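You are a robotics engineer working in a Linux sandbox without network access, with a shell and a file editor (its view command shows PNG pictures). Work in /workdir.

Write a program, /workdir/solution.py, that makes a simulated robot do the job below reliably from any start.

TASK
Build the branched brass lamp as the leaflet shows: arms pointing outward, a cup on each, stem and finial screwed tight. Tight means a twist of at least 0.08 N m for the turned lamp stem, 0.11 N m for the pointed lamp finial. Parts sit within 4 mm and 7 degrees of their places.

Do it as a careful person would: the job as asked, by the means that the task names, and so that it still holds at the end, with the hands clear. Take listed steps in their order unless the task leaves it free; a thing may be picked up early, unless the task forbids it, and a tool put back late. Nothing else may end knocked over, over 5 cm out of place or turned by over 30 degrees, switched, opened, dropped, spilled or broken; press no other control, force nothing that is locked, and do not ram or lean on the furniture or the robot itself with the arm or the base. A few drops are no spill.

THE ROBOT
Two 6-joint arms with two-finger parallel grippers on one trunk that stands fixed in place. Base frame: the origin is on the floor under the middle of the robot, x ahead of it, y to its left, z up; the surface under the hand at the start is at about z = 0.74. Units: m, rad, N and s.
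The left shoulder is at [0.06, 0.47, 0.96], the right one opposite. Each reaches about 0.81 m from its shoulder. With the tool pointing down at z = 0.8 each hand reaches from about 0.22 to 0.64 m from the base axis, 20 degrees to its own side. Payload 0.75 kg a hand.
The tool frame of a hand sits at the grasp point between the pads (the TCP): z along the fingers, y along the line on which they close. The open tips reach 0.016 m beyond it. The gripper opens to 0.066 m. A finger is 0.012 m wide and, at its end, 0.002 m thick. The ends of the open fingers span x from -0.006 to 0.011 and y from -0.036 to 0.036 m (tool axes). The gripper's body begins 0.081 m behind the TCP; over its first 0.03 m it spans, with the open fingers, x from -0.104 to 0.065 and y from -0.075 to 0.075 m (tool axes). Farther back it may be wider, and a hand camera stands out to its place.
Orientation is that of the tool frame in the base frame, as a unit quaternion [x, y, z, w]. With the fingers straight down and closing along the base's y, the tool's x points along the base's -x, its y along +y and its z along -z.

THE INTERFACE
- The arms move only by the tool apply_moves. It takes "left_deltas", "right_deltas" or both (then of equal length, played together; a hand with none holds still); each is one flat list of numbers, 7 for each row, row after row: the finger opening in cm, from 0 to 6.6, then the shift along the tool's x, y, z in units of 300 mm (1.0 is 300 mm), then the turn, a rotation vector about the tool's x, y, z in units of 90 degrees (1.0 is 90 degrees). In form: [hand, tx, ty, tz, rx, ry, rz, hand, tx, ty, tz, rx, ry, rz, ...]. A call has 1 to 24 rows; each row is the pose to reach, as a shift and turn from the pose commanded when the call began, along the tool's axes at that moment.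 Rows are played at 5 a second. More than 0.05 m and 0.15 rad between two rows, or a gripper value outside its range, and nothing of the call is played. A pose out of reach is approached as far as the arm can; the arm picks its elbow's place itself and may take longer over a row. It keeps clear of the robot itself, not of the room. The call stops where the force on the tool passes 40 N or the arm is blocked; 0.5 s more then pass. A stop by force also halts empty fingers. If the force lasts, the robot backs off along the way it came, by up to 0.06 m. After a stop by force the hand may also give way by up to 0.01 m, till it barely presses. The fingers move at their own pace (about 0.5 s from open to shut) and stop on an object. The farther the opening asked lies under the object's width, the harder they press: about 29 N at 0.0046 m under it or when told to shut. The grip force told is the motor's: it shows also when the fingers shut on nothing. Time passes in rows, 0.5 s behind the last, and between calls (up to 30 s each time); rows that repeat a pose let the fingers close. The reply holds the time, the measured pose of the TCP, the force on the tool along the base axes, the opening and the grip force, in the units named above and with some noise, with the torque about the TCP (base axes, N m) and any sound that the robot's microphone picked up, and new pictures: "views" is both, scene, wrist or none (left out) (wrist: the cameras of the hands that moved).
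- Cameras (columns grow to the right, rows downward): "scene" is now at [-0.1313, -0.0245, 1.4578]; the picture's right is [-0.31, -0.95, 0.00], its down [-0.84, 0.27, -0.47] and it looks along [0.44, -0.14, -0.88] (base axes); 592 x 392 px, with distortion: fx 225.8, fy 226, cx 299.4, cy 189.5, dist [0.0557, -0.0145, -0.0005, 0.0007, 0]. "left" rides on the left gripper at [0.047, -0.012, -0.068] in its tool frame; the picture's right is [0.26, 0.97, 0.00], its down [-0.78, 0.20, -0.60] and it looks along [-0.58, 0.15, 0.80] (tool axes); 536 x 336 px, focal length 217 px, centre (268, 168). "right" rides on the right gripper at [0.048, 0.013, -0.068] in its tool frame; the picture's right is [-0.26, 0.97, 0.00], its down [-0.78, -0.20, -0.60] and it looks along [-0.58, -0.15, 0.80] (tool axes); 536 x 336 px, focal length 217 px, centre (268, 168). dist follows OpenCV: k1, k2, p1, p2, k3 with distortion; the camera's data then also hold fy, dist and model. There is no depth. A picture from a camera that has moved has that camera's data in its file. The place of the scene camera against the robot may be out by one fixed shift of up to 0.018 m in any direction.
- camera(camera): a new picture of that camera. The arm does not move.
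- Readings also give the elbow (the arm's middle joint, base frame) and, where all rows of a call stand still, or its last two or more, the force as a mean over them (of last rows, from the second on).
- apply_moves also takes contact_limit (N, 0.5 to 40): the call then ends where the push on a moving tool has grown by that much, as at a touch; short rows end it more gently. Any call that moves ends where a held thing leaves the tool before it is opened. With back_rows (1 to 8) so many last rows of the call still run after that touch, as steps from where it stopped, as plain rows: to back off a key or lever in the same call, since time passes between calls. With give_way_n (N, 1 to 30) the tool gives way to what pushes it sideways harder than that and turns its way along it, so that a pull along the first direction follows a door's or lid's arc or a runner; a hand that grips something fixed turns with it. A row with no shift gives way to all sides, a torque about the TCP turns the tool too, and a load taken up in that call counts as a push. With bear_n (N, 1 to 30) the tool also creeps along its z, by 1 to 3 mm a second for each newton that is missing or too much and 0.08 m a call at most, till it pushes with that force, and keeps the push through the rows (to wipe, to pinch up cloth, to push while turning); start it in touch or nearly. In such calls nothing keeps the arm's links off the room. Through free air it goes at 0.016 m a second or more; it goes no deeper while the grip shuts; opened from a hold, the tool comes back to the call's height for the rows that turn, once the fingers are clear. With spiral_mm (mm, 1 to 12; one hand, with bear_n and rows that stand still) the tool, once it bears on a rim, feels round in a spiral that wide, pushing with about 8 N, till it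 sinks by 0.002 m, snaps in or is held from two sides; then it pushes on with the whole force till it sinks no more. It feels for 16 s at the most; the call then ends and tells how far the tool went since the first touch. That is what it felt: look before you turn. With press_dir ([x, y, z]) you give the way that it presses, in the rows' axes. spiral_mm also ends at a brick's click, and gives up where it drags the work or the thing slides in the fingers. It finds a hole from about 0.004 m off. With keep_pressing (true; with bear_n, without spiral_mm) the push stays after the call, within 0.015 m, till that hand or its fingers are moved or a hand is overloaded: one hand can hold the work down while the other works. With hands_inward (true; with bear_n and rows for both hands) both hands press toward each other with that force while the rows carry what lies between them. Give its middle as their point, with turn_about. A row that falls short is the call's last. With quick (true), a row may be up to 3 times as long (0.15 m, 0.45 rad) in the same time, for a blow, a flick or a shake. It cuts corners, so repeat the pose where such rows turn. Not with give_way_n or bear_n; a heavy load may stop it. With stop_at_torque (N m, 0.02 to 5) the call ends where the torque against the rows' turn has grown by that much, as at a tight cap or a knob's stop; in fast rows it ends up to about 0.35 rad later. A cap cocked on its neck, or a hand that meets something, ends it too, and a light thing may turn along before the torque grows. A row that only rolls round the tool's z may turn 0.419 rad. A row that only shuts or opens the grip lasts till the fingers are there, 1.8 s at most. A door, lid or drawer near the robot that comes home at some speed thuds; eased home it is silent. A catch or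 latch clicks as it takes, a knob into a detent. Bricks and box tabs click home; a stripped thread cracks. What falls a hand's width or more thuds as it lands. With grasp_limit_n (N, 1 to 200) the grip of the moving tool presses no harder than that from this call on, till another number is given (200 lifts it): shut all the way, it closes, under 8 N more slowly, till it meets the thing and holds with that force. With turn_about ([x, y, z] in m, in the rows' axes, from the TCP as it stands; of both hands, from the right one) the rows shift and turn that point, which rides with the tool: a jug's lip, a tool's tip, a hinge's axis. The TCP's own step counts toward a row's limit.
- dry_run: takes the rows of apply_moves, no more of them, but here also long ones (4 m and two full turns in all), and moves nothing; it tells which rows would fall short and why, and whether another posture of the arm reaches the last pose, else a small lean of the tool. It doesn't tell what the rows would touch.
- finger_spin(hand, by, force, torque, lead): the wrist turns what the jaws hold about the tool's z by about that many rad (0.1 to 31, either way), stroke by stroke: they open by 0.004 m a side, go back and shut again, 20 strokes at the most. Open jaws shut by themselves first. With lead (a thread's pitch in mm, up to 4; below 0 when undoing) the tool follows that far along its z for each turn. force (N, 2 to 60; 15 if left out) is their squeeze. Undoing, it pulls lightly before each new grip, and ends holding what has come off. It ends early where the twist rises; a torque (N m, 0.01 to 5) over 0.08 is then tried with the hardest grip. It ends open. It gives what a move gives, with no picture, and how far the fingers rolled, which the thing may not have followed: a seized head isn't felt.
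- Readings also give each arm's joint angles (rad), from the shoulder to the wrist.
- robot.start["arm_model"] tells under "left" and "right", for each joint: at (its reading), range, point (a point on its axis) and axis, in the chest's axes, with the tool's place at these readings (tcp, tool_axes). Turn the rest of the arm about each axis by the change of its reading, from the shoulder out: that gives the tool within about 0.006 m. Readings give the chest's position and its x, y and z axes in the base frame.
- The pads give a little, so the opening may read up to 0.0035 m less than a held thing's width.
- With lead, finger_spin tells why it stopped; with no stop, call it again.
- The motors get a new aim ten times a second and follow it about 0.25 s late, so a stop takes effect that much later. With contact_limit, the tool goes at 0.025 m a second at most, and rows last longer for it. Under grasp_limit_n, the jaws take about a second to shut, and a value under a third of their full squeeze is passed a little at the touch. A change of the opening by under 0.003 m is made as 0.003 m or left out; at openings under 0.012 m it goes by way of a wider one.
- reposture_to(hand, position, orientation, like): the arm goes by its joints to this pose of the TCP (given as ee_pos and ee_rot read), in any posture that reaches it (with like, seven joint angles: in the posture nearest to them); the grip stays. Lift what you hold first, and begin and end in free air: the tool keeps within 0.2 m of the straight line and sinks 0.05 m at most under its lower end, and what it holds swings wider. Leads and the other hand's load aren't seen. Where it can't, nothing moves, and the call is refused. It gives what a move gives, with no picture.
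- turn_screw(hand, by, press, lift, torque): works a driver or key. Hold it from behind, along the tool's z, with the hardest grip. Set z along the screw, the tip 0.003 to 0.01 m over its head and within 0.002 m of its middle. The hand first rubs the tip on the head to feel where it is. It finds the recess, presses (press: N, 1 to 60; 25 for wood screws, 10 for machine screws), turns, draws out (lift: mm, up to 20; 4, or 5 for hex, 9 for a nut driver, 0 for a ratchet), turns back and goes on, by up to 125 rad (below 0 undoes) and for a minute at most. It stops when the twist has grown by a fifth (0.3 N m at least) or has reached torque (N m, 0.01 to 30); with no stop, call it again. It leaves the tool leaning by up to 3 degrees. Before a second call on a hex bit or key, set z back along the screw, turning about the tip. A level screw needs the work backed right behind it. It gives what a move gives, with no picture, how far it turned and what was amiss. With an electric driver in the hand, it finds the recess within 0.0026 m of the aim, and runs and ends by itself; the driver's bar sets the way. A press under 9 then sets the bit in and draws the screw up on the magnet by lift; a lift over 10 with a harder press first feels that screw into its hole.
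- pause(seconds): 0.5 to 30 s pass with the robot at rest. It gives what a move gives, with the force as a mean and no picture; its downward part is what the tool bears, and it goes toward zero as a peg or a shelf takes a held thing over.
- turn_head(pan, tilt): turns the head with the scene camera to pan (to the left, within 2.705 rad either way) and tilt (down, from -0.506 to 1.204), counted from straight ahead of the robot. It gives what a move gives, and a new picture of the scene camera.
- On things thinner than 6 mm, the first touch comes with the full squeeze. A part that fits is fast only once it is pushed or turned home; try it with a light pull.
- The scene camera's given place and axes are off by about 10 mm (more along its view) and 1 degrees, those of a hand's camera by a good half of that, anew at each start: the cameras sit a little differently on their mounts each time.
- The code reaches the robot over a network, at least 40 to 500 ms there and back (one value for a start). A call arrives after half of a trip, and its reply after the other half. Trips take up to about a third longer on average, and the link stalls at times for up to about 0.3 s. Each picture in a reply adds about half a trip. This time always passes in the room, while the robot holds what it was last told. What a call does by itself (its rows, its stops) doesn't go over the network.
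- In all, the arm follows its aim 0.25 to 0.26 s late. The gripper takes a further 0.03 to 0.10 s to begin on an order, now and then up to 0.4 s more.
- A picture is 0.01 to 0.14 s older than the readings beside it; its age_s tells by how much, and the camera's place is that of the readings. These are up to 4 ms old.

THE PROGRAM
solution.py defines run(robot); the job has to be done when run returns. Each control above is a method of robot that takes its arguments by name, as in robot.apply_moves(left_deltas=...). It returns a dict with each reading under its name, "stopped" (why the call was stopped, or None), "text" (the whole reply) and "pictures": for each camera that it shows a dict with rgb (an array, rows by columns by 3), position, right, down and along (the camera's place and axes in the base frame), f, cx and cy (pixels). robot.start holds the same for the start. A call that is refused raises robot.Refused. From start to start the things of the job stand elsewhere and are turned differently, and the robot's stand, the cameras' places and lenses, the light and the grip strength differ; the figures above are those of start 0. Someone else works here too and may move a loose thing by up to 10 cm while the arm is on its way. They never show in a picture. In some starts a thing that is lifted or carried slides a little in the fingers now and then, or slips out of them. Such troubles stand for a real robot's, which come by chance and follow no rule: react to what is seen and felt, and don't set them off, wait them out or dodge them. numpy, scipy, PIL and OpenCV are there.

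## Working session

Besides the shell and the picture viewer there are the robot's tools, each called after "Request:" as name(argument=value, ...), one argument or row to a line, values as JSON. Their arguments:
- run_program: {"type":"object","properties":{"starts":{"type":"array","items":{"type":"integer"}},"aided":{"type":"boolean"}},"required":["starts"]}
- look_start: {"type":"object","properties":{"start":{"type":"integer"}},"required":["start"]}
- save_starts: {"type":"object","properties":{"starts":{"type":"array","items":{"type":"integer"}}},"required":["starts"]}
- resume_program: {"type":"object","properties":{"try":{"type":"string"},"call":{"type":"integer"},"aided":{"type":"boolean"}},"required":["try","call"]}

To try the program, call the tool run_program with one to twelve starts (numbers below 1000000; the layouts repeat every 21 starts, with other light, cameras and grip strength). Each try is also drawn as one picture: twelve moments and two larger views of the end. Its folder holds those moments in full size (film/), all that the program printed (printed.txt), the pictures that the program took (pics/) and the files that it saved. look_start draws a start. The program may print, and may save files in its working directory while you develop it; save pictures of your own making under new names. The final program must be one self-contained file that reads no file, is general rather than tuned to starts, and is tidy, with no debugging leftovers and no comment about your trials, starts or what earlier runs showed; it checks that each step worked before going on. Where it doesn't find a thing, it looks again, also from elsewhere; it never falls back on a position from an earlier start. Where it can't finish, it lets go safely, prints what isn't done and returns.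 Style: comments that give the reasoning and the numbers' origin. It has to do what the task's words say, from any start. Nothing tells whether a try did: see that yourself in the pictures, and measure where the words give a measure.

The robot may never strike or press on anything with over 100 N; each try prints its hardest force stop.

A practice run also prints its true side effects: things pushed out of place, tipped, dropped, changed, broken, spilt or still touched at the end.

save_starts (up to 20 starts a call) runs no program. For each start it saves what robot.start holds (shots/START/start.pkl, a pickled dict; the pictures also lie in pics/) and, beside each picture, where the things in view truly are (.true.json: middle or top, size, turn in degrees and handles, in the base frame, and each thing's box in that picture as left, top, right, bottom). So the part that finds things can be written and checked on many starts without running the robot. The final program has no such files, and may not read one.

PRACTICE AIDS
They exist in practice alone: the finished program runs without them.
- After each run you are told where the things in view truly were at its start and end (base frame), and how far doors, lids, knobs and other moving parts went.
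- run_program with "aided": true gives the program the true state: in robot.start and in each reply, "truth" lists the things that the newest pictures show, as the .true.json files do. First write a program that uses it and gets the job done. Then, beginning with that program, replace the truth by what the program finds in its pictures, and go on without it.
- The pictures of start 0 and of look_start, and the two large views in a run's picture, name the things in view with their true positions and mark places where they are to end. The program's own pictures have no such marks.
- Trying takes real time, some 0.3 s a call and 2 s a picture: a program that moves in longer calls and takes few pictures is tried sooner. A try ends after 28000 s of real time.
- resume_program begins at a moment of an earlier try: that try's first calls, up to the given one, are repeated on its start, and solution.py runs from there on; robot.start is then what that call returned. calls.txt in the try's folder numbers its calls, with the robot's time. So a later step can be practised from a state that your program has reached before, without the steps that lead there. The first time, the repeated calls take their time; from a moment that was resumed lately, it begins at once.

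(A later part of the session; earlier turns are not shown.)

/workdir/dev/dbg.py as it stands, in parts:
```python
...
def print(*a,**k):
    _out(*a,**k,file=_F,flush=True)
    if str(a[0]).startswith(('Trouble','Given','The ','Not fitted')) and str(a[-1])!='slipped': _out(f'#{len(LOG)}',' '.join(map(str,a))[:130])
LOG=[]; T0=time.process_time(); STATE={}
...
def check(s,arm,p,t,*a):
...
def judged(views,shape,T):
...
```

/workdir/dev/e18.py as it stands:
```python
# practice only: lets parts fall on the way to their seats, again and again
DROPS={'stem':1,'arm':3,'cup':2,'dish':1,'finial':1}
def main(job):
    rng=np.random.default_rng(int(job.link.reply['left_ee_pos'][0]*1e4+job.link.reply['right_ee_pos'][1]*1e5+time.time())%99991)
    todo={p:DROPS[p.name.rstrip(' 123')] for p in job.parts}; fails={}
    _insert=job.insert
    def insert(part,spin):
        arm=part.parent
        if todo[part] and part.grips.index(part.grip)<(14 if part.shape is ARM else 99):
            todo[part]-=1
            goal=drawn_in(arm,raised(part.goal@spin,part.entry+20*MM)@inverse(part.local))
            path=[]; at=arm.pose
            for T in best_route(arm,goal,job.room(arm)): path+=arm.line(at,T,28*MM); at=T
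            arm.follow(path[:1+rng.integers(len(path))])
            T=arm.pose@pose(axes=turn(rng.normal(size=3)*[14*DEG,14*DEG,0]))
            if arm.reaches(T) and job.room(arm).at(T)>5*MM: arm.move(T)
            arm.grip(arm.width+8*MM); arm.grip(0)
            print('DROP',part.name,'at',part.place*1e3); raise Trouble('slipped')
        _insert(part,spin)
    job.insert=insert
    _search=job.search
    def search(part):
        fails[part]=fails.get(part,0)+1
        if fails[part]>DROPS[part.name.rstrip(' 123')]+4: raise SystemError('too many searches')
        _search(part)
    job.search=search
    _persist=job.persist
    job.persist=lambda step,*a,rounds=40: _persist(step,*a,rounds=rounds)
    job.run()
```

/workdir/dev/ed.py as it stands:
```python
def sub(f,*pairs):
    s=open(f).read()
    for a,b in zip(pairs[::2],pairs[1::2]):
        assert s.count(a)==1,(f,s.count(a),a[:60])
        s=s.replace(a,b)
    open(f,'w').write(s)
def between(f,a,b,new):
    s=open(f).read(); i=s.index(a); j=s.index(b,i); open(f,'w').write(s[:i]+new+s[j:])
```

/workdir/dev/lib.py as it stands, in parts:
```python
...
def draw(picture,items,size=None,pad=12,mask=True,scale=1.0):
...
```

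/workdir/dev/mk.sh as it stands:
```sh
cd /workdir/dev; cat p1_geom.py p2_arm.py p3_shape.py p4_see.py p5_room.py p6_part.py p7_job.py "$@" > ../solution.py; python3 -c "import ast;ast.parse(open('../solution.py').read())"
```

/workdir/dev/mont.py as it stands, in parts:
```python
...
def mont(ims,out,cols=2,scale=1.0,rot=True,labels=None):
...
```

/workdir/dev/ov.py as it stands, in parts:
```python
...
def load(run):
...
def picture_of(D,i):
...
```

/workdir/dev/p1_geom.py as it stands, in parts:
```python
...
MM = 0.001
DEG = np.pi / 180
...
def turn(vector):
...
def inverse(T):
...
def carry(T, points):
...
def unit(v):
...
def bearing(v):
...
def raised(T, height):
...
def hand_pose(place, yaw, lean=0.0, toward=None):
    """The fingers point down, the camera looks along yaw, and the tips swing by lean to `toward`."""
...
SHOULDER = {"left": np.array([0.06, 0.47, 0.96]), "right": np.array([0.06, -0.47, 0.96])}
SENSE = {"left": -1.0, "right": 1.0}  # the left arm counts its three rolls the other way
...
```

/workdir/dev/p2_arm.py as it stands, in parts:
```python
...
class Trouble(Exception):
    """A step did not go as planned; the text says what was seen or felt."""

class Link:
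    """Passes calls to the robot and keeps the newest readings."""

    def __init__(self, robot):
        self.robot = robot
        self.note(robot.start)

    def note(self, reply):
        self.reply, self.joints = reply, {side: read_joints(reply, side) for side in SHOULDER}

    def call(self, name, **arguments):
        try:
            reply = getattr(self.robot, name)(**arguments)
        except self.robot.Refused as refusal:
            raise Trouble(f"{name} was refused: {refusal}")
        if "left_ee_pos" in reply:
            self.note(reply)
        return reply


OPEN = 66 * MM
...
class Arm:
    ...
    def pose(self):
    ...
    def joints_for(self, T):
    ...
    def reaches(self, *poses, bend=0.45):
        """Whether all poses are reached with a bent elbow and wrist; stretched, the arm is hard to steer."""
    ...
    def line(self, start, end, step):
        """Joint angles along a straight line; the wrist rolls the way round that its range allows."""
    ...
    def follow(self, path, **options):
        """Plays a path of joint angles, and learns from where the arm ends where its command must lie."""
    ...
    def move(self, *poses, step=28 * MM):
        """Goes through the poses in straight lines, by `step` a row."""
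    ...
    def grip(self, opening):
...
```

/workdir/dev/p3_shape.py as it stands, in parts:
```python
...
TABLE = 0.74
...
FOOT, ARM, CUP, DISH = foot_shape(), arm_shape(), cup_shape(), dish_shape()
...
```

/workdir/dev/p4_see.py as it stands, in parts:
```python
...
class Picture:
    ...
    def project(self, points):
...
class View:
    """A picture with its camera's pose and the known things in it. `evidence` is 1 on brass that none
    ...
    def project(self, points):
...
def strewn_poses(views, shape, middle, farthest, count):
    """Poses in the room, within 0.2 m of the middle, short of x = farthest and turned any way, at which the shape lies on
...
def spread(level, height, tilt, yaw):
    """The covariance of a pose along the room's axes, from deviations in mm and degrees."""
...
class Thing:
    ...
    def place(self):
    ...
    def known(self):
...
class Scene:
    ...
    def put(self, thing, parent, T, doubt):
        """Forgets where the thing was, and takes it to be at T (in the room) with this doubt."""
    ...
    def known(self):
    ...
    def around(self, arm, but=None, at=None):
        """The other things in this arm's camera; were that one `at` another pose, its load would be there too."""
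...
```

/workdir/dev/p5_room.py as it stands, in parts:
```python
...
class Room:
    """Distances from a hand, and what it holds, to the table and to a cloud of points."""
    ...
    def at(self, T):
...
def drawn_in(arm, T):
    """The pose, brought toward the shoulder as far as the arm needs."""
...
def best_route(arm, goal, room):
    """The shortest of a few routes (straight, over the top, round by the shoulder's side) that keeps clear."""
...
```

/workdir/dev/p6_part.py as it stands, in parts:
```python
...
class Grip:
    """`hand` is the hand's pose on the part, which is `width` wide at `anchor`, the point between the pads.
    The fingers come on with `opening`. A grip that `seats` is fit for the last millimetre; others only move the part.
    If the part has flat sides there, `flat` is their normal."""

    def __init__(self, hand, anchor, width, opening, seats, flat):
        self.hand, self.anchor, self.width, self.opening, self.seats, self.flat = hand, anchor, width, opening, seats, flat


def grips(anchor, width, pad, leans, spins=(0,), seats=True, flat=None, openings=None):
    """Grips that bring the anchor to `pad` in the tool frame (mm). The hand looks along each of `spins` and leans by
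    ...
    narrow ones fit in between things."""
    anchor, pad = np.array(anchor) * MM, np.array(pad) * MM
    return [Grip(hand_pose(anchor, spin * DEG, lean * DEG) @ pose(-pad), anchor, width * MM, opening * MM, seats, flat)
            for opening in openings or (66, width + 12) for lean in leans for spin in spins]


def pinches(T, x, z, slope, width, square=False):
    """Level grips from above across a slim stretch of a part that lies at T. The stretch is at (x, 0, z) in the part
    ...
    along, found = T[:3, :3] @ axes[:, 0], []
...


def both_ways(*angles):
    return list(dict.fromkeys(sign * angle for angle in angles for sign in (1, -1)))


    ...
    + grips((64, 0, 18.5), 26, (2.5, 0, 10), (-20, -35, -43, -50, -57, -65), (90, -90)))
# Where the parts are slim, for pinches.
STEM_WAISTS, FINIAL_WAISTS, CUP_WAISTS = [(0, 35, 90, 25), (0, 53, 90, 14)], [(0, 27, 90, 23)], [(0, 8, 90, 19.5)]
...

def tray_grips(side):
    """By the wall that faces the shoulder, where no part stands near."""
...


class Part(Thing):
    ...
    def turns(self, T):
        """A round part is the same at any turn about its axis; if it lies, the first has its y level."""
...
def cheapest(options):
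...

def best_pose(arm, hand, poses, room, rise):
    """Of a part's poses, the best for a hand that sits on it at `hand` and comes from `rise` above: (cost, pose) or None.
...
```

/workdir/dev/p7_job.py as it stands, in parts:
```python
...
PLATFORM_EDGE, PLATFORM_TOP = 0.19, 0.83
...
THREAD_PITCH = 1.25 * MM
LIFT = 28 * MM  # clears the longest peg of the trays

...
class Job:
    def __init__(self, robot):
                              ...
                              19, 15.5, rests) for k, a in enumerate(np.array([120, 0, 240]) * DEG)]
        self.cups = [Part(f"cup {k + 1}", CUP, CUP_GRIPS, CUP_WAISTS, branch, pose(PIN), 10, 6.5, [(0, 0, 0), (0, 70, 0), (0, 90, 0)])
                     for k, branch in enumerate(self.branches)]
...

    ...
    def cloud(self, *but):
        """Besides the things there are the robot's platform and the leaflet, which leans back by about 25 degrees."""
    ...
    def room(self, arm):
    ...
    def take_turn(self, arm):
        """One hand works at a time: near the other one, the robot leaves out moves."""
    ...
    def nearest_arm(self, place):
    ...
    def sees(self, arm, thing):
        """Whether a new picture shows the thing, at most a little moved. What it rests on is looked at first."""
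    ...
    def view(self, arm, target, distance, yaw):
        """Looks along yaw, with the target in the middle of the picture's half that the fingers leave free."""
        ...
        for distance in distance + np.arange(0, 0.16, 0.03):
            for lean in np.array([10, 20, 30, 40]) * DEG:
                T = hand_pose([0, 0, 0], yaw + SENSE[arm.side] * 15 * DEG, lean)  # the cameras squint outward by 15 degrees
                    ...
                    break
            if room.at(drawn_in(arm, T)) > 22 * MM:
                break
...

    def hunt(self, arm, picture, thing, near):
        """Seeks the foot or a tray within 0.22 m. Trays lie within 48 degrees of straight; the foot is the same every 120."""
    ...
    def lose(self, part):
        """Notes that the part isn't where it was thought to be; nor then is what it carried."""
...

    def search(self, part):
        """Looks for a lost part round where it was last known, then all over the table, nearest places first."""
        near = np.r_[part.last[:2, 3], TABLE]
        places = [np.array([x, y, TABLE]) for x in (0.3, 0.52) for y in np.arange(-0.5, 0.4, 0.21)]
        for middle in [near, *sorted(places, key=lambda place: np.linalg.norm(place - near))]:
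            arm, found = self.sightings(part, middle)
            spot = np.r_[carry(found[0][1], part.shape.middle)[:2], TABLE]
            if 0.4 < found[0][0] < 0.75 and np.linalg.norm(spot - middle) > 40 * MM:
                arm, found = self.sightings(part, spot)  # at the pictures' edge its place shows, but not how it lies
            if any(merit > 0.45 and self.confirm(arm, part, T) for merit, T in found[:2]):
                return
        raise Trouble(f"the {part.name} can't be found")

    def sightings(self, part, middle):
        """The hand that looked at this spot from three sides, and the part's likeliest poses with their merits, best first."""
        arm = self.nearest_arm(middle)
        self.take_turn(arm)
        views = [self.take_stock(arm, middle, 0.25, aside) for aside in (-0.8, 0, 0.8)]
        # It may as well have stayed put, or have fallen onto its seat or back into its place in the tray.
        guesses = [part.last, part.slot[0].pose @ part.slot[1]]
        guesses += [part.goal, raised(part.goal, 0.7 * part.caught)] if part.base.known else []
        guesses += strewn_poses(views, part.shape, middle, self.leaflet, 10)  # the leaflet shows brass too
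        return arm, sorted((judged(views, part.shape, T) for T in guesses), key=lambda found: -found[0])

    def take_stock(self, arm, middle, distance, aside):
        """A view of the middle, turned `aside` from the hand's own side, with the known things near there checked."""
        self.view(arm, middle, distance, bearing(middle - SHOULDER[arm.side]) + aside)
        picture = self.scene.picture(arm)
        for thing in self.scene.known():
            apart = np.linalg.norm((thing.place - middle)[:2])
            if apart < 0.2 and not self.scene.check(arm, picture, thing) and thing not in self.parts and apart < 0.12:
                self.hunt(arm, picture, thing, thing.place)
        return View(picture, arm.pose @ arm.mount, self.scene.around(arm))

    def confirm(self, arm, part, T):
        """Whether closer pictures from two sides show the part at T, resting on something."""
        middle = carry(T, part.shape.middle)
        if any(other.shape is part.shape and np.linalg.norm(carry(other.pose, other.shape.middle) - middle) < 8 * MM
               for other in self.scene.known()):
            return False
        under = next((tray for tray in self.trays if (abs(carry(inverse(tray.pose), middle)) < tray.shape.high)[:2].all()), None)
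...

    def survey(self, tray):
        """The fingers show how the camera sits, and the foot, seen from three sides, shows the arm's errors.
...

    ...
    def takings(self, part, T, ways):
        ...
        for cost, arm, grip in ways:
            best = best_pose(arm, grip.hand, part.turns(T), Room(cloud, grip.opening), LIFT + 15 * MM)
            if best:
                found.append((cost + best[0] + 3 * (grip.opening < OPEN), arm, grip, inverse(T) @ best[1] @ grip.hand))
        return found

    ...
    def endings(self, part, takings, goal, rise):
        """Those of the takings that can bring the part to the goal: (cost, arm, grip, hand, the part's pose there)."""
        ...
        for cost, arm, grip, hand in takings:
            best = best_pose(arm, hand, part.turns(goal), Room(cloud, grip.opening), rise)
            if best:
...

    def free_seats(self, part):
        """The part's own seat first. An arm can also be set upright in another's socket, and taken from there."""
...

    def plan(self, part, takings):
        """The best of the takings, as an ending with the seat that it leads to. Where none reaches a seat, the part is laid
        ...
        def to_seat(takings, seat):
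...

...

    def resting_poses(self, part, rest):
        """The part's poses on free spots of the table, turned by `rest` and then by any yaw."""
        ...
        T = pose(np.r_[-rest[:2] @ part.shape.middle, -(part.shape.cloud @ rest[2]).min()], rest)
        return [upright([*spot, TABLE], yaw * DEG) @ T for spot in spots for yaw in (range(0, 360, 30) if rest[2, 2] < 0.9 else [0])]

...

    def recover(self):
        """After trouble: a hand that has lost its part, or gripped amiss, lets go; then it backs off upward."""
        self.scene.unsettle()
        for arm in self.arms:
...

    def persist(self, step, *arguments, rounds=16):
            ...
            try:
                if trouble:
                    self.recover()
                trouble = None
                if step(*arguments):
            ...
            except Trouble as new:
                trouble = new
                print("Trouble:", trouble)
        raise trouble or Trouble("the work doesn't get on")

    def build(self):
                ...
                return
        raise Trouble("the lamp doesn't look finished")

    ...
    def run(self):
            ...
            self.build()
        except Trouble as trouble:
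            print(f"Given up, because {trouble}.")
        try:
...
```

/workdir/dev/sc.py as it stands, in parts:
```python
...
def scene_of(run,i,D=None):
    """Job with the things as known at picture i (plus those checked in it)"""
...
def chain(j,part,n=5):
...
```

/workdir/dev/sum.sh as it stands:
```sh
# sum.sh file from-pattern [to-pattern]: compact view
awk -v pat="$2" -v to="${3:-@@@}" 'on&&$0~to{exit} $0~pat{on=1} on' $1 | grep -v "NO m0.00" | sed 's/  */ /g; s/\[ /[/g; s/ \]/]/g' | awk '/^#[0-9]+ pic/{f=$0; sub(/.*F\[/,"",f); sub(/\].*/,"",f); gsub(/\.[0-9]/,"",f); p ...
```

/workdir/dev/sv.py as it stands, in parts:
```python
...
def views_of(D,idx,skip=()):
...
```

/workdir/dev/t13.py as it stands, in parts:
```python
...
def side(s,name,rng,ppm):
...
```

```bash
cd /workdir/dev; sh sum.sh ../runs/037_start14/dbg.txt "== #284" "^#32[0-9]" | head -24; cat t8.py; python3 - <<'EOF'
from ov import *
D=load('37:14'); ims=[]
n0=[i for i,p in enumerate(D['pics']) if p['call']>284][0]
for i in list(range(n0,n0+6)):
    pic,p=picture_of(D,i); im=np.clip(pic.soft[...,::-1],0,255).astype(np.uint8).copy(); c=pic.project(carry(inverse(p['cam']),np.array([.198,-.043,.749])))
    cv2.circle(im,tuple(int(x) for x in c),30,(0,255,0),1); ims.append(cv2.resize(im,None,fx=.75,fy=.75))
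mont(ims,'/workdir/view/a.png',3,1)
EOF
```

```text
== #284 search arm 1 cpu86
#286 pic87 F3, 9, 0 | foot ok m0.83 err[-6. 0.1 0.7] tilt 0 yaw0
#288 pic88 F4, 7, -1 | foot ok m0.84 err[-5.9 0.3 0.6] tilt 0 yaw0
#290 pic89 F-4, -5, -0 | foot ok m0.86 err[-6. 0.1 0.6] tilt 0 yaw0
 judged 0.42 at[195.2 -48.7 765.8] tilt90
 judged 0.67 at[191.2 -41.7 745.8] tilt83
 judged 0.68 at[191.2 -41.6 745.7] tilt83
 judged 0.50 at[191.4 -42.6 751.5] tilt100
 judged 0.41 at[196.7 -49.3 766.7] tilt100
 judged 0.45 at[189.8 -45.5 756.3] tilt94
#293 pic90 F1, 8, -0 | foot ok m0.74 err[-5.9 0.2 0.6] tilt 0 yaw0
#295 pic91 F1, 5, -1 | foot ok m0.89 err[-5.8 0.2 0.6] tilt 0 yaw0
#297 pic92 F-2, -5, 0 | foot ok m0.81 err[-5.8 0.2 0.6] tilt 0 yaw0
#299 pic93 F3, 6, -0 | foot ok m0.86 err[-5.8 0.2 0.6] tilt 0 yaw0
#301 pic94 F3, 6, -0 | foot ok m0.88 err[-5.8 0.3 0.6] tilt 0 yaw0
#303 pic95 F-4, -3, -1 | foot ok m0.85 err[-5.8 0.2 0.6] tilt 0 yaw0
 judged 0.46 at[205.4 -64.4 772.5] tilt100
 judged 0.52 at[206.2 -68.7 778.3] tilt112
 judged 0.42 at[213.8 -65.8 775.1] tilt96
 judged 0.42 at[212. -70.5 769.] tilt83
 judged 0.42 at[210. -69.1 783.] tilt119
 judged 0.44 at[206. -62.4 766.] tilt67
 judged 0.46 at[204.6 -73.1 783.2] tilt109
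from ov import *
# t8.py run part x y idx... : crops round a room point with all known things and the part's last fit
D=load(sys.argv[1]); name=sys.argv[2]; P=np.array([float(sys.argv[3]),float(sys.argv[4]),0.755]); ims=[]
for i in map(int,sys.argv[5:]):
    pic,p=picture_of(D,i); back=inverse(p['cam'])
    its=[(SH[n.rstrip(' 123')],T) for n,T,ok in p['items'] if n==name][-1:]
    c=carry(back,P); s=200/(0.075*pic.focal/c[2])
    im=draw(pic,its or [(FOOT,back@p['known']['foot'])],None,scale=s,mask=False); cx,cy=(pic.project(c)*s).astype(int)
    ims.append(im[max(cy-160,0):max(cy+160,9),max(cx-200,0):max(cx+200,9)])
mont(ims,'/workdir/view/a.png',3,1,labels=sys.argv[5:])
```

View /workdir/view/a.png

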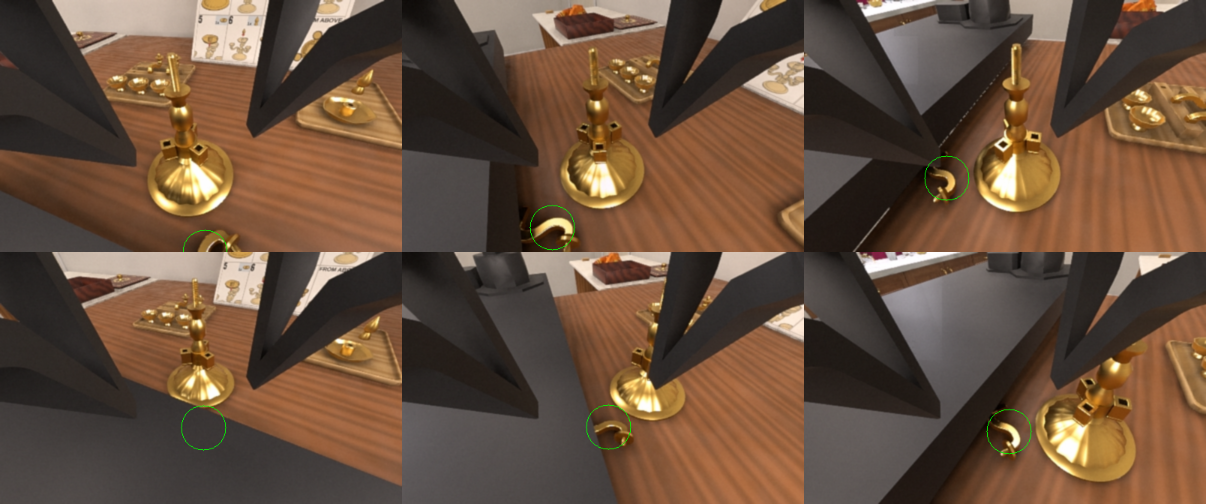

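```bash
cd /workdir/dev; python3 - <<'EOF'
from ov import *
ims=[]
D=load('37:15'); n0=[i for i,p in enumerate(D['pics']) if p['call']>550][0]
for i in (n0,n0+1):
    pic,p=picture_of(D,i); items=[(ARM,T) for n,T,ok in p['items'] if n=='arm 3'][-1:]; print(i)
    if items: ims.append(draw(pic,items,400,pad=50))
for c in (472,498):
  for i in [i for i,p in enumerate(D['pics']) if p['call']<=c][-2:]:
    pic,p=picture_of(D,i); items=[(ARM,T) for n,T,ok in p['items'] if n=='arm 3'][-1:]; print(i,p['call'],p['width'])
    if items: ims.append(draw(pic,items,400,pad=30))
mont(ims,'/workdir/view/a.png',3,1)
EOF
```

```text
176
177
151 469 0.0194
152 472 0.007
159 493 0.0189
160 497 0.0189
```

View /workdir/view/a.png

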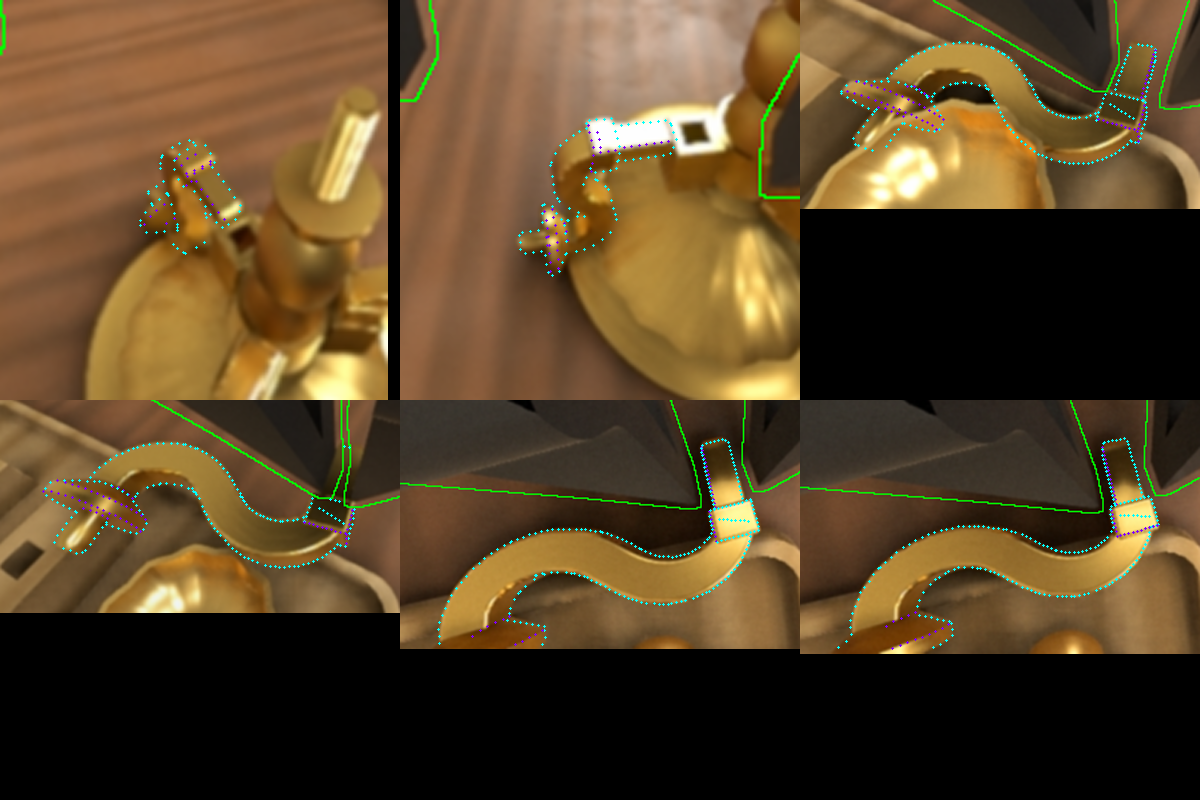

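```bash
cd /workdir/dev; python3 - <<'EOF'
from ed import *
sub('p6_part.py','''    If the part has flat sides there, `flat` is their normal."""

    def __init__(self, hand, anchor, width, opening, seats, flat):
        self.hand, self.anchor, self.width, self.opening, self.seats, self.flat = hand, anchor, width, opening, seats, flat
''','''    If the part has flat sides there, `flat` is their normal. The less sure a grip is, the higher its `cost`."""

    def __init__(self, hand, anchor, width, opening, seats, flat, cost):
        self.hand, self.anchor, self.width, self.opening = hand, anchor, width * MM, opening * MM
        self.seats, self.flat, self.cost = seats, flat, cost
''','''anchor, width * MM, opening * MM, seats, flat)''','''anchor, width, opening, seats, flat, 3 * (opening < 66))''')
between('p6_part.py','def pinches(','def both_ways','''def pinches(T, x, z, slope, width, square=False, cost=0):
    """Level grips from above across a slim stretch of a part that lies at T. The stretch is at (x, 0, z) in the part
    and runs `slope` degrees down from its x. Where there is no room beside it, the very fingertips have to do."""
    anchor, axes = np.array([x, 0, z]) * MM, turn([0, slope * DEG, 0])
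    along, *across = (T[:3, :3] @ axes).T
    found = []
    for way in [along, -along] if abs(along[2]) < 0.8 else [*across, *-np.array(across)] * square:
        for lean in both_ways(0, 15, 30, 45, 60):
            for pad, more in ((11, 5), (15, 25)):
                hand = inverse(T) @ hand_pose(carry(T, anchor), bearing(way), lean * DEG) @ pose(np.array([-2.5, 0, -pad]) * MM)
                flat = axes[:, abs(hand[:3, 1] @ axes).argmax()] if square else None
                found.append(Grip(hand, anchor, width, width + 11, False, flat, cost + more))
    return found


''')
between('p6_part.py','# Where the parts are slim','def tray_grips','''# Where the parts are slim, for pinches. An arm's tenon is far from its weight, and easily levered out of the fingertips.
STEM_WAISTS, FINIAL_WAISTS, CUP_WAISTS = [(0, 35, 90, 25), (0, 53, 90, 14)], [(0, 27, 90, 23)], [(0, 8, 90, 19.5)]
ARM_WAISTS = [(30, 7.9, 38, 10, True), (15, 14.1, 0, 10, True), (48, -0.4, 0, 10, True), (64, 18.5, 90, 26), (0, -8, 90, 8, True, 120)]


''')
s=open('p6_part.py').read(); i=s.index('def best_pose(')
open('p6_part.py','w').write(s[:i]+'''def stance(H):
    """Costs are counted in degrees of lean, with steep ones weighing more. The hand can't point up or close up and down."""
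    lean = np.arccos(np.clip(-H[2, 2], -1, 1)) / DEG
    return lean / 2 + (lean / 20) ** 2 + 20 * abs(H[2, 1]) if lean < 78 and abs(H[2, 1]) < 0.55 else np.inf


def best_pose(arm, hand, poses, room, rise, least_gap):
    """Of a part's poses, the best for a hand that sits on it at `hand` and comes from `rise` above: (cost, pose) or None.
    A rolled wrist adds a little to the cost, and a gap of under 10 mm much."""
    options, best = [], None
    for T in poses:
        H = T @ hand
        if stance(H) < np.inf and arm.reaches(H, raised(H, rise), bend=0.42):
            q = arm.joints_for(H)
            options.append((stance(H) + 2 * abs(q[5]) + 4 * max(0, abs(q[3]) - 1), T))
    for cost, T in sorted(options, key=lambda option: option[0]):
        if best and cost > best[0]:
            break
        gap = min(room.at(raised(T @ hand, height)) for height in (0, 12 * MM))
        if gap > least_gap:
            best = cheapest([best, (cost + 0.3 * max(0, 10 - gap / MM) ** 2 + 25 * max(0, 3 - gap / MM), T)])
    return best
''')
sub('p7_job.py','''            best = best_pose(arm, grip.hand, part.turns(T), Room(cloud, grip.opening), LIFT + 15 * MM)
            if best:
                found.append((cost + best[0] + 3 * (grip.opening < OPEN), arm''','''            # As a last resort the tapering fingers may brush a loose neighbour aside.
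            best = best_pose(arm, grip.hand, part.turns(T), Room(cloud, grip.opening), LIFT + 15 * MM, -4 * MM * (part in self.parts))
            if best:
                found.append((cost + best[0] + grip.cost, arm''','Room(cloud, grip.opening), rise)','Room(cloud, grip.opening), rise, 0)')
between('p7_job.py','    def plan(self, part, takings):','    def resting_poses','''    def to_seat(self, part, takings):
        """The endings at free seats, each with its seat."""
        takings = [taking for taking in takings if taking[2].seats]
        return [(cost + 40 * (seat is not part.seat), *ending, seat) for seat in self.free_seats(part)
                for cost, *ending in self.endings(part, takings, part.base.pose @ seat, part.entry + 12 * MM)]

    def to_table(self, part, takings):
        """The best ending on the table (seat None), counting what the next grip costs from there.
        Best is a pose from which that leads to a seat; next best one from which it can stand a round part up."""
        ways, best = [(0, arm, grip, grip.hand) for arm in self.arms for grip in part.grips], None
        onward = [ending[:3] for ending in self.to_seat(part, ways)]
        for T in self.resting_poses(part, part.rests[0])[::2] if part.shape.round else ():
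            onward += [(200, *ending[1:3]) for ending in self.endings(part, [way for way in ways if not way[2].seats], T, 25 * MM)]
        onward = list(dict.fromkeys(onward))
        for rest in part.rests:
            likely = sorted(takings, key=lambda taking: taking[0] + min(stance(T @ taking[3]) for T in part.turns(pose(axes=rest))))
            firsts = [cheapest(self.endings(part, likely[:12], T, 25 * MM)) for T in self.resting_poses(part, rest)]
            for first in sorted(filter(None, firsts), key=lambda first: first[0]):
                if not best or first[0] + min((way[0] for way in onward), default=0) < best[0]:
                    then = cheapest([*self.takings(part, first[4], onward), [500]])
                    best = cheapest([best, (first[0] + then[0], *first[1:], None)])
        return best

    def plan(self, part, takings):
        """The best of the takings, as an ending with the seat that it leads to. Where none does so at a fair cost, the part
        is laid on the table, so that another grip, or the other hand, can take it on from there."""
        best = cheapest(self.to_seat(part, takings)) if part.misses < 2 else None
        return best if best and best[0] < 130 else cheapest([best, self.to_table(part, takings)])

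''')
between('p7_job.py','    def search(self, part):','    def survey(','''    def search(self, part):
        """Looks for a lost part round where it was last known, then all over the table, nearest places first."""
        near = np.r_[part.last[:2, 3], TABLE]
        places = [np.array([x, y, TABLE]) for x, last in ((0.22, 0.2), (0.36, 0.4), (0.52, 0.4)) for y in np.arange(last, -0.3 - last, -0.2)]
        for middle in [near, *sorted(places, key=lambda place: np.linalg.norm(place - near))] * 2:
            try:
                arm, found = self.sightings(part, middle)
                spot = np.r_[carry(found[0][1], part.shape.middle)[:2], TABLE]
                if 0.4 < found[0][0] < 0.75 and np.linalg.norm(spot - middle) > 40 * MM:
                    found = self.sightings(part, spot)[1][:2] + found[:1]  # at the pictures' edge its place shows, but not how it lies
                if any(merit > 0.45 and self.confirm(arm, part, T) for merit, T in found[:3]):
                    return
            except Trouble as trouble:
                self.lose(part)
                self.recover(trouble)
        raise Impasse(f"the {part.name} can't be found")

    def outlooks(self, arm, place, apart):
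        """Three directions in which to look at a place. Close to the platform they run along its edge or toward it."""
        yaw = bearing(place - SHOULDER[arm.side])
        if place[0] < PLATFORM_EDGE + PLATFORM_TOP - place[2] - 15 * MM:
            yaw, apart = np.sign(place[1] if abs(place[1]) > 0.18 else yaw) * 115 * DEG, 0.55
        return yaw - apart, yaw + apart, yaw

    def sightings(self, part, middle):
        """The hand that looked at this spot from three sides, and the part's likeliest poses with their merits, best first."""
        arm = self.nearest_arm(middle)
        self.take_turn(arm)
        views = [self.take_stock(arm, middle, yaw) for yaw in sorted(self.outlooks(arm, middle, 0.8))]
        # It may as well have stayed put, or have fallen onto its seat or back into its place in the tray.
        guesses = [part.last, part.slot[0].pose @ part.slot[1]]
        guesses += [part.goal, raised(part.goal, 0.7 * part.caught)] if part.base.known else []
        guesses += strewn_poses(views, part.shape, middle, self.leaflet, 10)  # the leaflet shows brass too
        return arm, sorted((judged(views, part.shape, T) for T in guesses), key=lambda found: -found[0])

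    def take_stock(self, arm, middle, yaw):
        """A view of the middle, with the known things near there checked."""
        self.view(arm, middle, 0.25, yaw)
        picture = self.scene.picture(arm)
        for thing in self.scene.known():
            apart = np.linalg.norm((thing.place - middle)[:2])
            if apart < 0.2 and not self.scene.check(arm, picture, thing) and thing not in self.parts and apart < 0.12:
                self.hunt(arm, picture, thing, thing.place)
        return View(picture, arm.pose @ arm.mount, self.scene.around(arm))

    def confirm(self, arm, part, T):
        """Whether closer pictures from two sides show the part at T, resting on something."""
        middle = carry(T, part.shape.middle)
        if any(other.shape is part.shape and np.linalg.norm(carry(other.pose, other.shape.middle) - middle) < 8 * MM
               for other in self.scene.known()):
            return False
        under = next((tray for tray in self.trays if (abs(carry(inverse(tray.pose), middle)) < tray.shape.high)[:2].all()), None)
        if part.base.known and np.linalg.norm((T - part.goal)[:2, 3]) < 8 * MM:
            under = part.base
        self.scene.put(part, under, T, spread(3, 3, 5, 5))
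        seen = 0
        for yaw in self.outlooks(arm, middle, 0.6):
            self.view(arm, middle, 0.17, yaw)
            seen += self.sees(arm, part)
            points = carry(part.pose, part.shape.cloud)
            afloat = min(abs(points[:, 2].min() - TABLE), cKDTree(self.cloud(part)).query(points)[0].min())
            if seen >= 2 and afloat < 5 * MM:
                return True
        part.parent = part.local = None
        return False

''')
sub('p2_arm.py','''class Link:''','''class Impasse(Exception):
    """Trying again would not help."""


class Link:''')
sub('p7_job.py','''    def recover(self):
        """After trouble: a hand that has lost its part, or gripped amiss, lets go; then it backs off upward."""
''','''    def recover(self, trouble):
        """After trouble: a hand that has lost its part, or gripped amiss, lets go; then it backs off upward."""
        print("Trouble:", trouble)
''','''                if trouble:
                    self.recover()
''','''                if trouble:
                    self.recover(trouble)
''','''                trouble = new
                print("Trouble:", trouble)
        raise trouble or Trouble("the work doesn't get on")''','''                trouble = new
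        raise Impasse(trouble or "the work doesn't get on")''','''        except Trouble as trouble:
            print(f"Given up, because {trouble}.")''','''        except Impasse as impasse:
            print(f"Given up, because {impasse}.")''','''        except Trouble as trouble:
            print(f"The hands aren't clear, because {trouble}.")''','''        except Impasse as impasse:
            print(f"The hands aren't clear, because {impasse}.")''','raise Trouble("the lamp doesn\'t look finished")','raise Impasse("the lamp doesn\'t look finished")')
EOF
python3 sc.py "36:11,76,arm 2" "36:8,83,arm 2" "37:15,177,arm 3" "37:13,200,arm 3";  python3 - <<'EOF'
from sc import *
j=scene_of('37:14',90); part=j.branches[0]; print(part.pose[:3,3]); print(*chain(j,part))
EOF
```

```text
36:11,76,arm 2 True  [39] l c227 g[64.  0. 18.] 0/20>T90 [95] l c77 g30 47/43>S 4.1s
36:8,83,arm 2 True  [122] l c292 g[ 0.  0. -8.] 30/49>T90 [95] l c85 g30 47/43>S 3.8s
37:15,177,arm 3 True  [100] r c230 g[30.  0.  8.] 60/29>T90 [96] r c74 g31 47/43>S 5.5s
37:13,200,arm 3 True  [79] l c521 g[64.  0. 18.] 0/7>T90 [81] l c514 g[30.  0.  8.] 0/0>T90 [83] l c99 g[64.  0. 18.] 45/47>T16 [118] l c18 g0 16/0>S 8.9sTraceback (most recent call last):
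  File "<stdin>", line 2, in <module>
TypeError: 'NoneType' object is not subscriptable
```

```bash
cd /workdir/dev; python3 - <<'EOF'
from ed import *
sub('p6_part.py','True, 120)]','True, 400)]')
sub('p7_job.py','''for yaw in (range(0, 360, 30) if rest[2, 2] < 0.9 else [0])]''','''for yaw in ([0] if part.shape.round and rest[2, 2] == 1 else range(0, 360, 30))]''',
'''        for T in self.resting_poses(part, part.rests[0])[::2] if part.shape.round else ():
            onward += [(200, *ending[1:3]) for ending in self.endings(part, [way for way in ways if not way[2].seats], T, 25 * MM)]
        onward = list(dict.fromkeys(onward))
''','''        for T in self.resting_poses(part, part.rests[0]):
            ways = [way for way in ways if way[1:3] not in [each[1:] for each in onward] and stance(T @ way[3]) < np.inf]
            onward += [(200, *ending[1:3]) for ending in self.endings(part, ways, T, 25 * MM)]
''','''next best one from which it can stand a round part up."""''','''next best one from which it can stand the part up."""''')
EOF
python3 sc.py "36:11,76,arm 2" "36:8,83,arm 2" "37:15,177,arm 3" "37:13,200,arm 3";  python3 - <<'EOF'
from sc import *
j=scene_of('37:14',91); part=j.branches[0]; print(part.pose[:3,3]); print(*chain(j,part))
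EOF
for p in "arm 3" "cup 2" stem finial; do python3 t3.py "$p" 8 1; done
```

```text
36:11,76,arm 2 True  [39] l c227 g[64.  0. 18.] 0/20>T90 [95] l c77 g30 47/43>S 4.5s
36:8,83,arm 2 True  [122] l c533 g[30.  0.  8.] 0/22>T150 [86] l c101 g[30.  0.  8.] 0/0>T90 [96] l c85 g30 47/43>S 8.8s
37:15,177,arm 3 True  [100] l c73 g[64.  0. 18.] 30/41>T16 [127] l c16 g0 16/0>S 8.2s
37:13,200,arm 3 True  [79] l c268 g[64.  0. 18.] 0/7>T90 [97] l c95 g[64.  0. 18.] 45/47>T16 [84] l c13 g0 16/0>S 9.5s
[336.  93.] tilt84 : l c69 g34 27/57>S 0.7s
[370.  52.] tilt84 : l c105 g[64.  0. 18.] 0/6>T r c73 g35 33/57>S 6.1s
[377.  86.] tilt84 : l c107 g[64.  0. 18.] 0/6>T r c73 g35 33/57>S 5.8s
[400.  46.] tilt84 : l c69 g34 27/57>S 0.6s
[470.  51.] tilt84 : l c68 g34 27/57>S 0.4s
[371.  66.] tilt84 : r c87 g[64.  0. 18.] 45/42>T r c13 g0 16/0>S 10.1s
[421.  82.] tilt84 : l c93 g[64.  0. 18.] 0/6>T l c74 g30 47/43>S 7.7s
[332. 125.] tilt84 : l c107 g[64.  0. 18.] 0/6>T r c73 g35 33/57>S 6.1s
arm 3 8 of 8
[311. 113.] tilt0 : l c1 g0 0/0>S 1.8s
[298. 119.] tilt0 : l c4 g0 0/0>S 2.0s
[356. 102.] tilt0 : l c1 g0 0/0>S 1.5s
[360.  77.] tilt63 : l c65 g26 3/10>T l c42 g7 40/30>S 19.9s
[426.  85.] tilt63 : l c63 g26 3/10>T l c42 g7 40/30>S 19.3s
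[344.  86.] tilt63 : l c42 g8 33/30>S 1.0s
[389. 216.] tilt0 tray: l c1 g0 0/0>S 0.8s
[422.  67.] tilt0 : l c1 g0 0/0>S 1.2s
cup 2 8 of 8
[371. -44.] tilt90 : r c108 g[ 0.  0. 53.] 15/75>T r c0 g0 0/0>S 10.8s
[ 457. -222.] tilt90 : r c108 g[ 0.  0. 35.] 33/60>T l c0 g0 0/0>S 9.3s
[ 475. -134.] tilt90 : r c71 g19 45/45>T r c0 g0 0/0>S 10.7s
[378. -85.] tilt90 : r c69 g19 45/45>T r c0 g0 0/0>S 11.5s
[ 467. -118.] tilt90 : r c70 g20 30/60>T l c0 g0 0/0>S 8.7s
[469. -83.] tilt90 : l c105 g[ 0.  0. 53.] 33/60>T l c0 g0 0/0>S 8.9s
[ 602. -341.] tilt90 tray: r c124 g[ 0.  0. 53.] 21/75>T r c0 g0 0/0>S 11.6s
[ 530. -173.] tilt90 : r c69 g19 45/45>T r c0 g0 0/0>S 10.5s
stem 8 of 8
[ 496. -189.] tilt90 tray: r c72 g29 45/45>T r c0 g0 0/0>S 9.2s
[ 616. -327.] tilt90 tray: r c174 g30 33/60>T r c0 g0 0/0>S 10.8s
[ 489. -223.] tilt90 : r c74 g18 45/45>T r c0 g0 0/0>S 11.6s
[ 447. -258.] tilt90 tray: r c113 g[ 0.  0. 27.] 33/60>T r c0 g0 0/0>S 11.4s
[ 457. -256.] tilt90 : r c70 g18 45/45>T r c0 g0 0/0>S 11.4s
[ 367. -127.] tilt90 : r c75 g19 45/45>T r c0 g0 0/0>S 9.7s
[ 505. -242.] tilt90 tray: r c234 g24 0/0>T r c73 g20 30/60>T r c0 g0 0/0>S 16.6s
[407. -56.] tilt90 : r c269 g26 15/15>T r c71 g19 45/45>T r c0 g0 0/0>S 16.0s
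finial 8 of 8Traceback (most recent call last):
  File "<stdin>", line 2, in <module>
TypeError: 'NoneType' object is not subscriptable
```

```bash
cd /workdir/dev; python3 - <<'EOF'
from ed import *
sub('p7_job.py','(0, 70, 0), (0, 90, 0)','(0, 63, 0), (0, 90, 0)')
EOF
python3 - <<'EOF'
from sv import *
from sc import scene_of,chain
D=load('37:14'); V=views_of(D,(87,88,89)); m,T=max((judged(V,ARM,T) for T in strewn_poses(V,ARM,np.array([.27,-.02,.74]),.62,10)),key=lambda r:r[0]); print(m,carry(T,ARM.middle))
import sc
j=sc.scene_of('37:14',89,D); part=j.branches[0]; j.scene.put(part,None,T,spread(0,0,0,0)); print(*sc.chain(j,part))
# can the views be had?
for place in ([.191,-.042,.746],[.22,.2,.74],[.22,0,.74],[.22,-.2,.74],[.22,-.4,.74],[.36,.4,.74],[.36,-.6,.74],[.52,.4,.74],[.52,-.6,.74],[.52,0,.74],[.24,.08,.85]):
    place=np.array(place); arm=j.nearest_arm(place); out=[]
    for d,ap in ((.25,.8),(.17,.6)):
        for yaw in j.outlooks(arm,place,ap):
            def travel(arm,T):
                c=T@arm.mount; px=carry(inverse(c),place); out.append(f"{'ok' if arm.reaches(T,bend=.4) else 'XX'} {px[0]/px[2]*217+268:.0f},{px[1]/px[2]*217+168:.0f} d{np.linalg.norm(px):.2f}")
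            j.travel=travel; j.view(arm,place,d,yaw)
    print(place,arm.side[0],' | '.join(out))
EOF
```

```text
0.6253826 [ 0.19 -0.04  0.75]
True  [8] r c323 g[30.  0.  8.] 15/10>T90 [102] r c73 g30 47/43>S 4.7s
[ 0.19 -0.04  0.75] r ok 268,96 d0.25 | ok 268,96 d0.25 | ok 268,96 d0.25 | ok 268,96 d0.23 | ok 268,96 d0.23 | ok 268,96 d0.23
[0.22 0.2  0.74] l ok 268,96 d0.25 | XX 268,96 d0.31 | ok 268,96 d0.25 | ok 268,96 d0.23 | ok 268,96 d0.20 | ok 268,96 d0.23
[0.22 0.   0.74] l ok 268,96 d0.31 | ok 268,96 d0.25 | ok 268,96 d0.28 | ok 268,96 d0.32 | ok 268,96 d0.26 | ok 268,96 d0.29
[ 0.22 -0.2   0.74] r ok 268,96 d0.25 | ok 268,96 d0.25 | ok 268,96 d0.25 | ok 268,96 d0.20 | ok 268,96 d0.23 | ok 268,96 d0.23
[ 0.22 -0.4   0.74] r ok 268,96 d0.25 | ok 268,96 d0.25 | ok 268,96 d0.25 | ok 268,96 d0.20 | ok 268,96 d0.23 | ok 268,96 d0.23
[0.36 0.4  0.74] l ok 268,96 d0.25 | ok 268,96 d0.25 | ok 268,96 d0.25 | ok 268,96 d0.17 | ok 268,96 d0.17 | ok 268,96 d0.17
[ 0.36 -0.6   0.74] r ok 268,96 d0.25 | ok 268,96 d0.25 | ok 268,96 d0.25 | ok 268,96 d0.17 | ok 268,96 d0.17 | ok 268,96 d0.17
[0.52 0.4  0.74] l ok 268,96 d0.25 | ok 268,96 d0.25 | ok 268,96 d0.25 | ok 268,96 d0.17 | ok 268,96 d0.17 | ok 268,96 d0.17
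[ 0.52 -0.6   0.74] r ok 268,96 d0.25 | ok 268,96 d0.25 | ok 268,96 d0.25 | ok 268,96 d0.17 | ok 268,96 d0.17 | ok 268,96 d0.17
[0.52 0.   0.74] l ok 268,96 d0.25 | ok 268,96 d0.25 | ok 268,96 d0.25 | ok 268,96 d0.17 | ok 268,96 d0.17 | ok 268,96 d0.17
[0.24 0.08 0.85] l ok 268,96 d0.25 | ok 268,96 d0.25 | ok 268,96 d0.25 | ok 268,96 d0.17 | ok 268,96 d0.17 | ok 268,96 d0.17
```

```bash
cd /workdir/dev; python3 - <<'EOF'
from ed import *
sub('p7_job.py','''        places = [np.array([x, y, TABLE]) for x, last in ((0.22, 0.2), (0.36, 0.4), (0.52, 0.4)) for y in np.arange(last, -0.3 - last, -0.2)]
''','''        places = [np.array([x, y, TABLE]) for x, ys in ((0.22, (-0.2, 0, 0.2)), (0.36, ROWS), (0.52, ROWS)) for y in ys]
''','''LIFT = 28 * MM''','''ROWS = np.arange(-0.45, 0.4, 0.2)  # where the table is searched; each look takes in 0.2 m to all sides
LIFT = 28 * MM''')
between('p7_job.py','''            for lean in np.array([10, 20, 30, 40]) * DEG:''','''            if room.at(drawn_in(arm, T)) > 22''','''            for aside, lean in [(aside * DEG, lean * DEG) for aside in (0, 20, -20) for lean in (10, 20, 30, 40)] + [(0, 40 * DEG)]:
                T = hand_pose([0, 0, 0], yaw + aside + SENSE[arm.side] * 15 * DEG, lean)  # the cameras squint outward by 15 degrees
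                T[:3, 3] = target - carry(T @ arm.mount, distance * unit(np.array([0, -0.33, 1])))
                if arm.reaches(T):
                    break
''')
between('e18.py','    _insert=job.insert','    _search=job.search','''    _insert,_travel=job.insert,job.travel
    def insert(part,spin):
        arm=part.parent
        def travel(arm,goal):
            job.travel=_travel; path=[]; at=arm.pose
            for T in best_route(arm,goal,job.room(arm)): path+=arm.line(at,T,28*MM); at=T
            arm.follow(path[:1+rng.integers(len(path))])
            T=arm.pose@pose(axes=turn(rng.normal(size=3)*[8*DEG,14*DEG,0]))
            if arm.reaches(T) and job.room(arm).at(T)>5*MM: arm.move(T)
            arm.grip(min(OPEN,arm.width+8*MM)); arm.grip(0)
            print('DROP',part.name,'at',part.place*1e3); raise Trouble('slipped')
        if todo[part] and part.grips.index(part.grip)<(14 if part.shape is ARM else 99):
            todo[part]-=1; job.travel=travel
        _insert(part,spin)
    job.insert=insert
''')
sub('e18.py',"'arm':3,'cup':2","'arm':2,'cup':2")
sub('dbg.py',"""str(a[-1])!='slipped'""","""str(a[-1])!='slipped'""")
EOF
sh mk.sh dbg.py e18.py
```

```text
(no output)
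```

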